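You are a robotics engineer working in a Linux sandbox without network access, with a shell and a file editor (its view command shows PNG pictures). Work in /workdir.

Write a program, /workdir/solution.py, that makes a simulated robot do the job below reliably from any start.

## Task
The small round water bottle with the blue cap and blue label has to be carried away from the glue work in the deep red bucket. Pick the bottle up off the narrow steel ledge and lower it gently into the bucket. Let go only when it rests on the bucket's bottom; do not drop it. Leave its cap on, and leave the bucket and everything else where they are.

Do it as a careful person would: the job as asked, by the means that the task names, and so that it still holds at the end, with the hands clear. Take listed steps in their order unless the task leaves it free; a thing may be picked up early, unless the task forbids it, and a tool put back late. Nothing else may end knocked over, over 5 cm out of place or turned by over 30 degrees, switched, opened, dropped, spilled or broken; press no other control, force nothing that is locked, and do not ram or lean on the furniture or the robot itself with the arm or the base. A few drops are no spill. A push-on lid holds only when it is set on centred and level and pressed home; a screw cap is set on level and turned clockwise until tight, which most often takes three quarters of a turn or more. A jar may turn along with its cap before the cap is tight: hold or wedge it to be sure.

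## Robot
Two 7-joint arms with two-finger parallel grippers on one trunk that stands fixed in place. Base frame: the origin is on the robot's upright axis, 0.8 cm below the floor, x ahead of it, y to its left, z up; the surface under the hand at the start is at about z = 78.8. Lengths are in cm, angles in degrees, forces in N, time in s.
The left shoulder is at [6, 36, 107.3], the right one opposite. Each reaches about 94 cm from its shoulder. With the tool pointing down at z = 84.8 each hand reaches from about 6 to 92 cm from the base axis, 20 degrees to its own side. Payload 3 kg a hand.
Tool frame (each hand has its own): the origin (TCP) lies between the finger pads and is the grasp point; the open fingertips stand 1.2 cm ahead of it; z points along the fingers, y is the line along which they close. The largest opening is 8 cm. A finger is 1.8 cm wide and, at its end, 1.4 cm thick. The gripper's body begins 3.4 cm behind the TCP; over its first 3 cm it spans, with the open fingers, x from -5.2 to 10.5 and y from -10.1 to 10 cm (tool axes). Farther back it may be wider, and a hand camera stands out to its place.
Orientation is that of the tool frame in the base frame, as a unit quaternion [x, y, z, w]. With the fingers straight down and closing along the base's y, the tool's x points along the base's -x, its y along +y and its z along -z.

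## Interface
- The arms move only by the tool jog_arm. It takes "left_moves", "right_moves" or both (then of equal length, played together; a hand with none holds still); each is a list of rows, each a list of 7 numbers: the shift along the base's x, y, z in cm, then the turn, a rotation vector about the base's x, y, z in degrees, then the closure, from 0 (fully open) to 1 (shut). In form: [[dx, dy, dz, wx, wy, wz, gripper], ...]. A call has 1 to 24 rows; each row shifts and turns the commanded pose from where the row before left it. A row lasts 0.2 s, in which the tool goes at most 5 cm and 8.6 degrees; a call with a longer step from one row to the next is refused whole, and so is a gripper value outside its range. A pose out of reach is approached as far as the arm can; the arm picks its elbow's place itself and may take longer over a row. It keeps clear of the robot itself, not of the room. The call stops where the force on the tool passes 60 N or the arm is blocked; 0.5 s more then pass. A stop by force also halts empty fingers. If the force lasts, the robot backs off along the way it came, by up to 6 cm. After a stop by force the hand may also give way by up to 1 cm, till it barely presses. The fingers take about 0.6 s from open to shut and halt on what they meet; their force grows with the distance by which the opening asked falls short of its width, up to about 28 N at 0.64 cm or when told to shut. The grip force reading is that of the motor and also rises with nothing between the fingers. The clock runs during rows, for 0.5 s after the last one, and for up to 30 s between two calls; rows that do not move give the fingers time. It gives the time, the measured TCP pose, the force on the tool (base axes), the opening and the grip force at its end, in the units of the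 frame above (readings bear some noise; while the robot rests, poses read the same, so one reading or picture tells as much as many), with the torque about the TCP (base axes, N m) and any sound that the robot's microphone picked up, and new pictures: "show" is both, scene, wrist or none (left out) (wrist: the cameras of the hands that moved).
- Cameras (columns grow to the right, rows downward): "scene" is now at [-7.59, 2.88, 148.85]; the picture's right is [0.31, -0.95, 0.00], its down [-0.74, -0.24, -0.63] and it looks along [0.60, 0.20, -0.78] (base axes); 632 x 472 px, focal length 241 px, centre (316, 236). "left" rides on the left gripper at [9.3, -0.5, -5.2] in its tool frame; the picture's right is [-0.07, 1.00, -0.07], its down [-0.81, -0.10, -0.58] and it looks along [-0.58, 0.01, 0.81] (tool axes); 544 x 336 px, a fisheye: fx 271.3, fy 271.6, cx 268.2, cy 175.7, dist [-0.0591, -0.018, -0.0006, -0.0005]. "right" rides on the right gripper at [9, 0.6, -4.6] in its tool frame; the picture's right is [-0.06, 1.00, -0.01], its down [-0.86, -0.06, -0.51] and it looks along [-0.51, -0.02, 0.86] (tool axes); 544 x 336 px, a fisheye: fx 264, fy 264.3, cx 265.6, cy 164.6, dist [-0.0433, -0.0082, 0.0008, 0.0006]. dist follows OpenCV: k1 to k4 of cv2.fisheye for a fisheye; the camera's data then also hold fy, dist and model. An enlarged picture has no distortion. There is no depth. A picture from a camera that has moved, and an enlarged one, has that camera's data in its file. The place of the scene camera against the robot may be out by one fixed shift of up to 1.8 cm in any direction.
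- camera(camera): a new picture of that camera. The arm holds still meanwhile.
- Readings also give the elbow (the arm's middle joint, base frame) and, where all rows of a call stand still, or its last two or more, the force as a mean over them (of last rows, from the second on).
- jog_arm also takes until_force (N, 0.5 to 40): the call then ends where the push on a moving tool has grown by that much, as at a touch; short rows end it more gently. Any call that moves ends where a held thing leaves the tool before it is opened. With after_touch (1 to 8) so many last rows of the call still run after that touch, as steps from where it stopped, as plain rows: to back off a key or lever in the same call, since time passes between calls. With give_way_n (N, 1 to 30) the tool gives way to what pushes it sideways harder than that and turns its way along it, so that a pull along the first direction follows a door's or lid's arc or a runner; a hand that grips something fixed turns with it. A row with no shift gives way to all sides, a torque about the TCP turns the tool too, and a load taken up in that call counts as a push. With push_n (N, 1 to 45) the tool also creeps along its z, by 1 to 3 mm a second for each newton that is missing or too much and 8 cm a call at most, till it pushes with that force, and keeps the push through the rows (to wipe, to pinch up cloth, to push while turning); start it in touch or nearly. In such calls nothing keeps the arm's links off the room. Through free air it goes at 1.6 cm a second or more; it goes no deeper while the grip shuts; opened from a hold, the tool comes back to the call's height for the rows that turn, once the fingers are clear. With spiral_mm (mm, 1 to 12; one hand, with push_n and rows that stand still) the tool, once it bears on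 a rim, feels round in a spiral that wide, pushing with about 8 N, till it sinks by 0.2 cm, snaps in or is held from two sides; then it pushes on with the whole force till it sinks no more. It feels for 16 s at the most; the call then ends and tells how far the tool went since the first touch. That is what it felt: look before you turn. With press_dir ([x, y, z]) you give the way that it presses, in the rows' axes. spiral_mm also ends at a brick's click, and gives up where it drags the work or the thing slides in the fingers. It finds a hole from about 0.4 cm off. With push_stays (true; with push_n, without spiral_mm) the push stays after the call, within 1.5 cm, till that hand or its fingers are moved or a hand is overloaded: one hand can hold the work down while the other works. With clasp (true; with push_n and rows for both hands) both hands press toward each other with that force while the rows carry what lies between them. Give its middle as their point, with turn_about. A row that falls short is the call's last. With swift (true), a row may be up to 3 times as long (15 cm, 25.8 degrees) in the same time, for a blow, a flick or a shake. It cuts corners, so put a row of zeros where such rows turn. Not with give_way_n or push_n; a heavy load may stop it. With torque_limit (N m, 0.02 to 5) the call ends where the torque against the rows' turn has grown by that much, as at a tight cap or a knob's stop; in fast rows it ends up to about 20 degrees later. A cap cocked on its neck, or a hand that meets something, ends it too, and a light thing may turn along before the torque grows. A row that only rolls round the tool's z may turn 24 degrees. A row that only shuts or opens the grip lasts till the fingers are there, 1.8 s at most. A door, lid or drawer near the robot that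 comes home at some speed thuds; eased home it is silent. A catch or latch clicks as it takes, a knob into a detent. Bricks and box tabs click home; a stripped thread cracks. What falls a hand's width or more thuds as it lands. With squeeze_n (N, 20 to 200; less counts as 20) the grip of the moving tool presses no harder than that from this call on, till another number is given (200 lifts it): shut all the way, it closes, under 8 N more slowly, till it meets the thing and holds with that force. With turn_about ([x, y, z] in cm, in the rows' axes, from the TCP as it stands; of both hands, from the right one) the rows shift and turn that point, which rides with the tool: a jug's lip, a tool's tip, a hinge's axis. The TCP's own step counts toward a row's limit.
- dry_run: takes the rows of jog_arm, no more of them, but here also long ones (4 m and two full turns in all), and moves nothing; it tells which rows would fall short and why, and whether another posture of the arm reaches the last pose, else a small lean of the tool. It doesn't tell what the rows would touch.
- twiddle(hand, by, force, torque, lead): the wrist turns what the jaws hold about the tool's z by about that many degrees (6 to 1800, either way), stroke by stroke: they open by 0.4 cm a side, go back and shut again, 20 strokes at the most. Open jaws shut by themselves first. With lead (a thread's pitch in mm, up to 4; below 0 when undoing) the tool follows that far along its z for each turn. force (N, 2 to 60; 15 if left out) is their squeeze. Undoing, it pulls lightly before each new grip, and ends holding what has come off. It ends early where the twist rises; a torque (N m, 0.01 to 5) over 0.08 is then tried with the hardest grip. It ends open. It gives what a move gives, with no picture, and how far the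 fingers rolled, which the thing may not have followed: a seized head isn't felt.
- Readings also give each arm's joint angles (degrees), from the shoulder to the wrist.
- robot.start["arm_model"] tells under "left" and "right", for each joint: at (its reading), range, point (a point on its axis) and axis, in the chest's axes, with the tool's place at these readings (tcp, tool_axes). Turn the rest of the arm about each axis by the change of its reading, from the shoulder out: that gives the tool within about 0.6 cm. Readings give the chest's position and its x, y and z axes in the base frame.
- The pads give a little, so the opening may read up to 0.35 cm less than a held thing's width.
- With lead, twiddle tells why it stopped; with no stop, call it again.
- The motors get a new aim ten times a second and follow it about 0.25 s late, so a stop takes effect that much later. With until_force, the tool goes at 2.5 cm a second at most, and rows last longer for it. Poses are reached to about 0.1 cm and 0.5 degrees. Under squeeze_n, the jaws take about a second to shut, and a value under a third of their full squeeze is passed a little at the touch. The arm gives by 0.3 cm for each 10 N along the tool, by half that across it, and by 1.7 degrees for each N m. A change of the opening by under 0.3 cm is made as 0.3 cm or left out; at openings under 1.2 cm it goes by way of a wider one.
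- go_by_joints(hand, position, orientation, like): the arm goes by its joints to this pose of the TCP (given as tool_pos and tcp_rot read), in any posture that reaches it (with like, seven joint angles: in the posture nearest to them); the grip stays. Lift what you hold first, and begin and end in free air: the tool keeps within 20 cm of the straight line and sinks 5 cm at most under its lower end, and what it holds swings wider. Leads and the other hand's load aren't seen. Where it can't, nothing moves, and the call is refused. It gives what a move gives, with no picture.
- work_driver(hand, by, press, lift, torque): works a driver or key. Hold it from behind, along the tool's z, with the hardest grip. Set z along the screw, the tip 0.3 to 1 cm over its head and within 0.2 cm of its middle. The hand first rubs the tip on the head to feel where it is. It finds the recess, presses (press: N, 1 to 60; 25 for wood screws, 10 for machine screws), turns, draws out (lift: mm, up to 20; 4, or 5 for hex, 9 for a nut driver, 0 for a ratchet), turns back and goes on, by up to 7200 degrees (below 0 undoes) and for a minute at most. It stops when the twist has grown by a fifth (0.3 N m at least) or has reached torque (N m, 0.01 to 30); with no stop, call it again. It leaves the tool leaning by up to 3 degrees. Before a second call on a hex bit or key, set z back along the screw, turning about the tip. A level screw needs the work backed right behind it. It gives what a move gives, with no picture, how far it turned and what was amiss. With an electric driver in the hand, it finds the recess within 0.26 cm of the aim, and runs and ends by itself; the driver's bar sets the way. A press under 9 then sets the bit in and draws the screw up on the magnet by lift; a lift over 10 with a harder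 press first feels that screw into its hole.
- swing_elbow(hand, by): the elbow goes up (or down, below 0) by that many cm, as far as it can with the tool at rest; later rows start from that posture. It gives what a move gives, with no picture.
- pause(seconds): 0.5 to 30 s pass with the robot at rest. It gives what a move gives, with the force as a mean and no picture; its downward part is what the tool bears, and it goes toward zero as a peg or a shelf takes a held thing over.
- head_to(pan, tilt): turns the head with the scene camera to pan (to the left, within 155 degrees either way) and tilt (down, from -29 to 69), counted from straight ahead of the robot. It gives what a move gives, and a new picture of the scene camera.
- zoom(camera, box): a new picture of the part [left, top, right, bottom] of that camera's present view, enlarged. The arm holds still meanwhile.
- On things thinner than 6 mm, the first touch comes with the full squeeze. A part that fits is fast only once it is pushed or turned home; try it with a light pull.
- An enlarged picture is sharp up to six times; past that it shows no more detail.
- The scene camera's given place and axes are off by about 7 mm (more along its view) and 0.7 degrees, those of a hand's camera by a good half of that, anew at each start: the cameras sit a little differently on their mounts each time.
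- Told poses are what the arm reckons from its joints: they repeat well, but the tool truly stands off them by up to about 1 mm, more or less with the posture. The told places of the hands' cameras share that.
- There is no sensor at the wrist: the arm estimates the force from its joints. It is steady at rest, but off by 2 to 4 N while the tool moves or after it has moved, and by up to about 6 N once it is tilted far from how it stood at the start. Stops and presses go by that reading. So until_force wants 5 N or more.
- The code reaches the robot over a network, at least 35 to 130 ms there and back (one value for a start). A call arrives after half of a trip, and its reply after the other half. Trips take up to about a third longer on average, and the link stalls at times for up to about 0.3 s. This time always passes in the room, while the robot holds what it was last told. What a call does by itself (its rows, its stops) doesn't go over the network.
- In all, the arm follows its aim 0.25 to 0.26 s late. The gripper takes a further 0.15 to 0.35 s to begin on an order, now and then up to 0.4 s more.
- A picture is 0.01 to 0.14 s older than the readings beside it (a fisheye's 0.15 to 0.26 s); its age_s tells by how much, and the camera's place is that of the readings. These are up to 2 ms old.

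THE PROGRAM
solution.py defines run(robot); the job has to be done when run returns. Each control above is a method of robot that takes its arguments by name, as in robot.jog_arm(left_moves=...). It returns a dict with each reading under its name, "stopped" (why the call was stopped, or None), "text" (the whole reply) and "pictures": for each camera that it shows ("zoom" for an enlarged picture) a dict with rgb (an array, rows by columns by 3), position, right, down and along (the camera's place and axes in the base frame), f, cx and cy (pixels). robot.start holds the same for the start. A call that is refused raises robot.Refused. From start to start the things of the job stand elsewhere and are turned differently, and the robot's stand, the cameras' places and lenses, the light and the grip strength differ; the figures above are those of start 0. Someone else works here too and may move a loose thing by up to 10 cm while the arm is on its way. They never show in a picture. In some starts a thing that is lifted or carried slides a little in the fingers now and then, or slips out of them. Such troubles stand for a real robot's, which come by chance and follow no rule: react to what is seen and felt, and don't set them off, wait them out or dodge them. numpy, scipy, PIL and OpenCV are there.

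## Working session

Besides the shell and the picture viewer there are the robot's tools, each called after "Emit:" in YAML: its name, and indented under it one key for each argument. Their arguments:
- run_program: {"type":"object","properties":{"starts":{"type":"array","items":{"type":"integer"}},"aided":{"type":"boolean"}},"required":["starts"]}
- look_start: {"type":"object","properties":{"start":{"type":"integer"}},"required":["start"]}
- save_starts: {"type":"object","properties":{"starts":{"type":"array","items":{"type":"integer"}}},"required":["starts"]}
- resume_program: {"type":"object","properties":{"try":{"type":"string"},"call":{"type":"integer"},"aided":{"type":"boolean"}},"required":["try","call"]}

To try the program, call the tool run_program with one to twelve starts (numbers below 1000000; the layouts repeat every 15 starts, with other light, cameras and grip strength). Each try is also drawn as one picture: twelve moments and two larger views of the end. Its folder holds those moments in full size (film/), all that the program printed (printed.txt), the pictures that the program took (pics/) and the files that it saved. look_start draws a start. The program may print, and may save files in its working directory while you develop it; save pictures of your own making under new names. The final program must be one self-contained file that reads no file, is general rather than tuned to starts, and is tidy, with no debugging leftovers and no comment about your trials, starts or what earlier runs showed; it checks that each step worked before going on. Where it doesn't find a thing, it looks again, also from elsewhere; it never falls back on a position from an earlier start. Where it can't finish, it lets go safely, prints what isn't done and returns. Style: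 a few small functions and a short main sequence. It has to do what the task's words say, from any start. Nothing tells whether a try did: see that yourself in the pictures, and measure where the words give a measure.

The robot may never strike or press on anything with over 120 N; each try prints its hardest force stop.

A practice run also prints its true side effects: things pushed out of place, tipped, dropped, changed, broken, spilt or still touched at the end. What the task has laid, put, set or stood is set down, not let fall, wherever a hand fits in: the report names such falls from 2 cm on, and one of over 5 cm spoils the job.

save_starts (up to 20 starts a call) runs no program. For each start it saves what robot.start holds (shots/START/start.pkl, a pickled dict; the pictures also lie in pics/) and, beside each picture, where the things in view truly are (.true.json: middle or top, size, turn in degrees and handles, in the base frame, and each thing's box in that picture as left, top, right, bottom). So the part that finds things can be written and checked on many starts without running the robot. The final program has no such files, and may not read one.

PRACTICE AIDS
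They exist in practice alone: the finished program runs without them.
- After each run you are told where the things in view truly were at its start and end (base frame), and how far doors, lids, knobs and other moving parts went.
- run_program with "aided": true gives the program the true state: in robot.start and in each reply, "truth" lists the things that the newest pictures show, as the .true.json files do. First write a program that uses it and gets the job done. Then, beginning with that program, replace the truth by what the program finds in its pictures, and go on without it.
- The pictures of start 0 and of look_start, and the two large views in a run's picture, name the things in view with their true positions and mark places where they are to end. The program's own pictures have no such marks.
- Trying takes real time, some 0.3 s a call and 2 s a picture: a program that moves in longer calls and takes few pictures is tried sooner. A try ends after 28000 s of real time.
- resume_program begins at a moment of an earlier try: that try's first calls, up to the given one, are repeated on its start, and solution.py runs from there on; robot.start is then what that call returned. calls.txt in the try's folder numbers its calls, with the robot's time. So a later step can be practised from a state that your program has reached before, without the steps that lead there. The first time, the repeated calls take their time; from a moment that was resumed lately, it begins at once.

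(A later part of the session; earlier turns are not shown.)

View /workdir/runs/011_start53010/film.png

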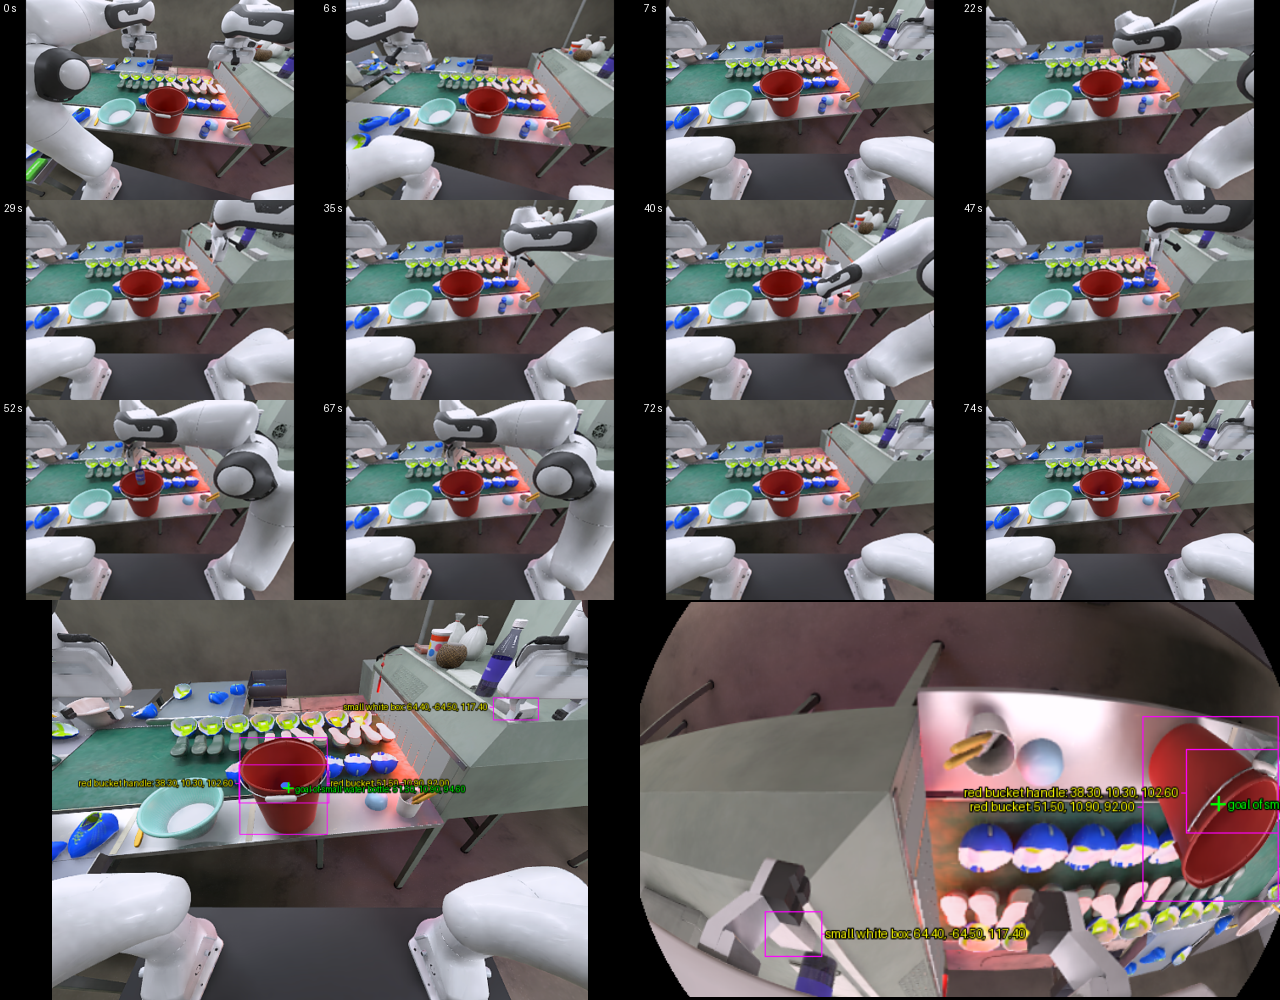

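```bash
cd /workdir && cut -c1-60 runs/011_start53010/calls.txt | tr '\n' ';' | cut -c1-2500
```

```text
1 3.2 s jog_arm;2 6.0 s jog_arm;3 7.3 s head_to;4 11.4 s jog_arm;5 11.6 s camera;6 11.9 s zoom;7 16.1 s jog_arm;8 16.2 s camera;9 16.4 s zoom;10 19.6 s jog_arm;11 19.8 s camera;12 20.0 s zoom;13 22.3 s jog_arm;14 22.5 s camera;15 22.7 s zoom;16 24.4 s jog_arm;17 24.6 s camera;18 24.8 s zoom;19 26.9 s jog_arm;20 27.0 s camera;21 27.2 s zoom;22 29.2 s jog_arm;23 32.0 s jog_arm;24 32.2 s camera;25 34.7 s jog_arm;26 34.9 s camera;27 35.1 s zoom;28 37.1 s jog_arm;29 37.2 s camera;30 37.4 s zoom;31 40.2 s jog_arm;32 43.0 s jog_arm;33 44.2 s jog_arm;34 47.2 s jog_arm;35 49.7 s jog_arm;36 49.8 s camera;37 51.3 s jog_arm;38 52.3 s jog_arm;39 52.5 s camera;40 56.2 s jog_arm;41 60.1 s jog_arm;42 61.5 s jog_arm;43 63.2 s jog_arm;44 65.0 s jog_arm;45 67.3 s jog_arm;46 67.5 s camera;47 67.7 s zoom;48 68.8 s jog_arm;49 72.5 s jog_arm;50 74.1 s jog_arm;
```

```bash
cd /workdir && cmp main.py solution.py && grep -nE "open\(|pickle|truth|imwrite" solution.py; wc -l solution.py
```

```text
445 solution.py
```

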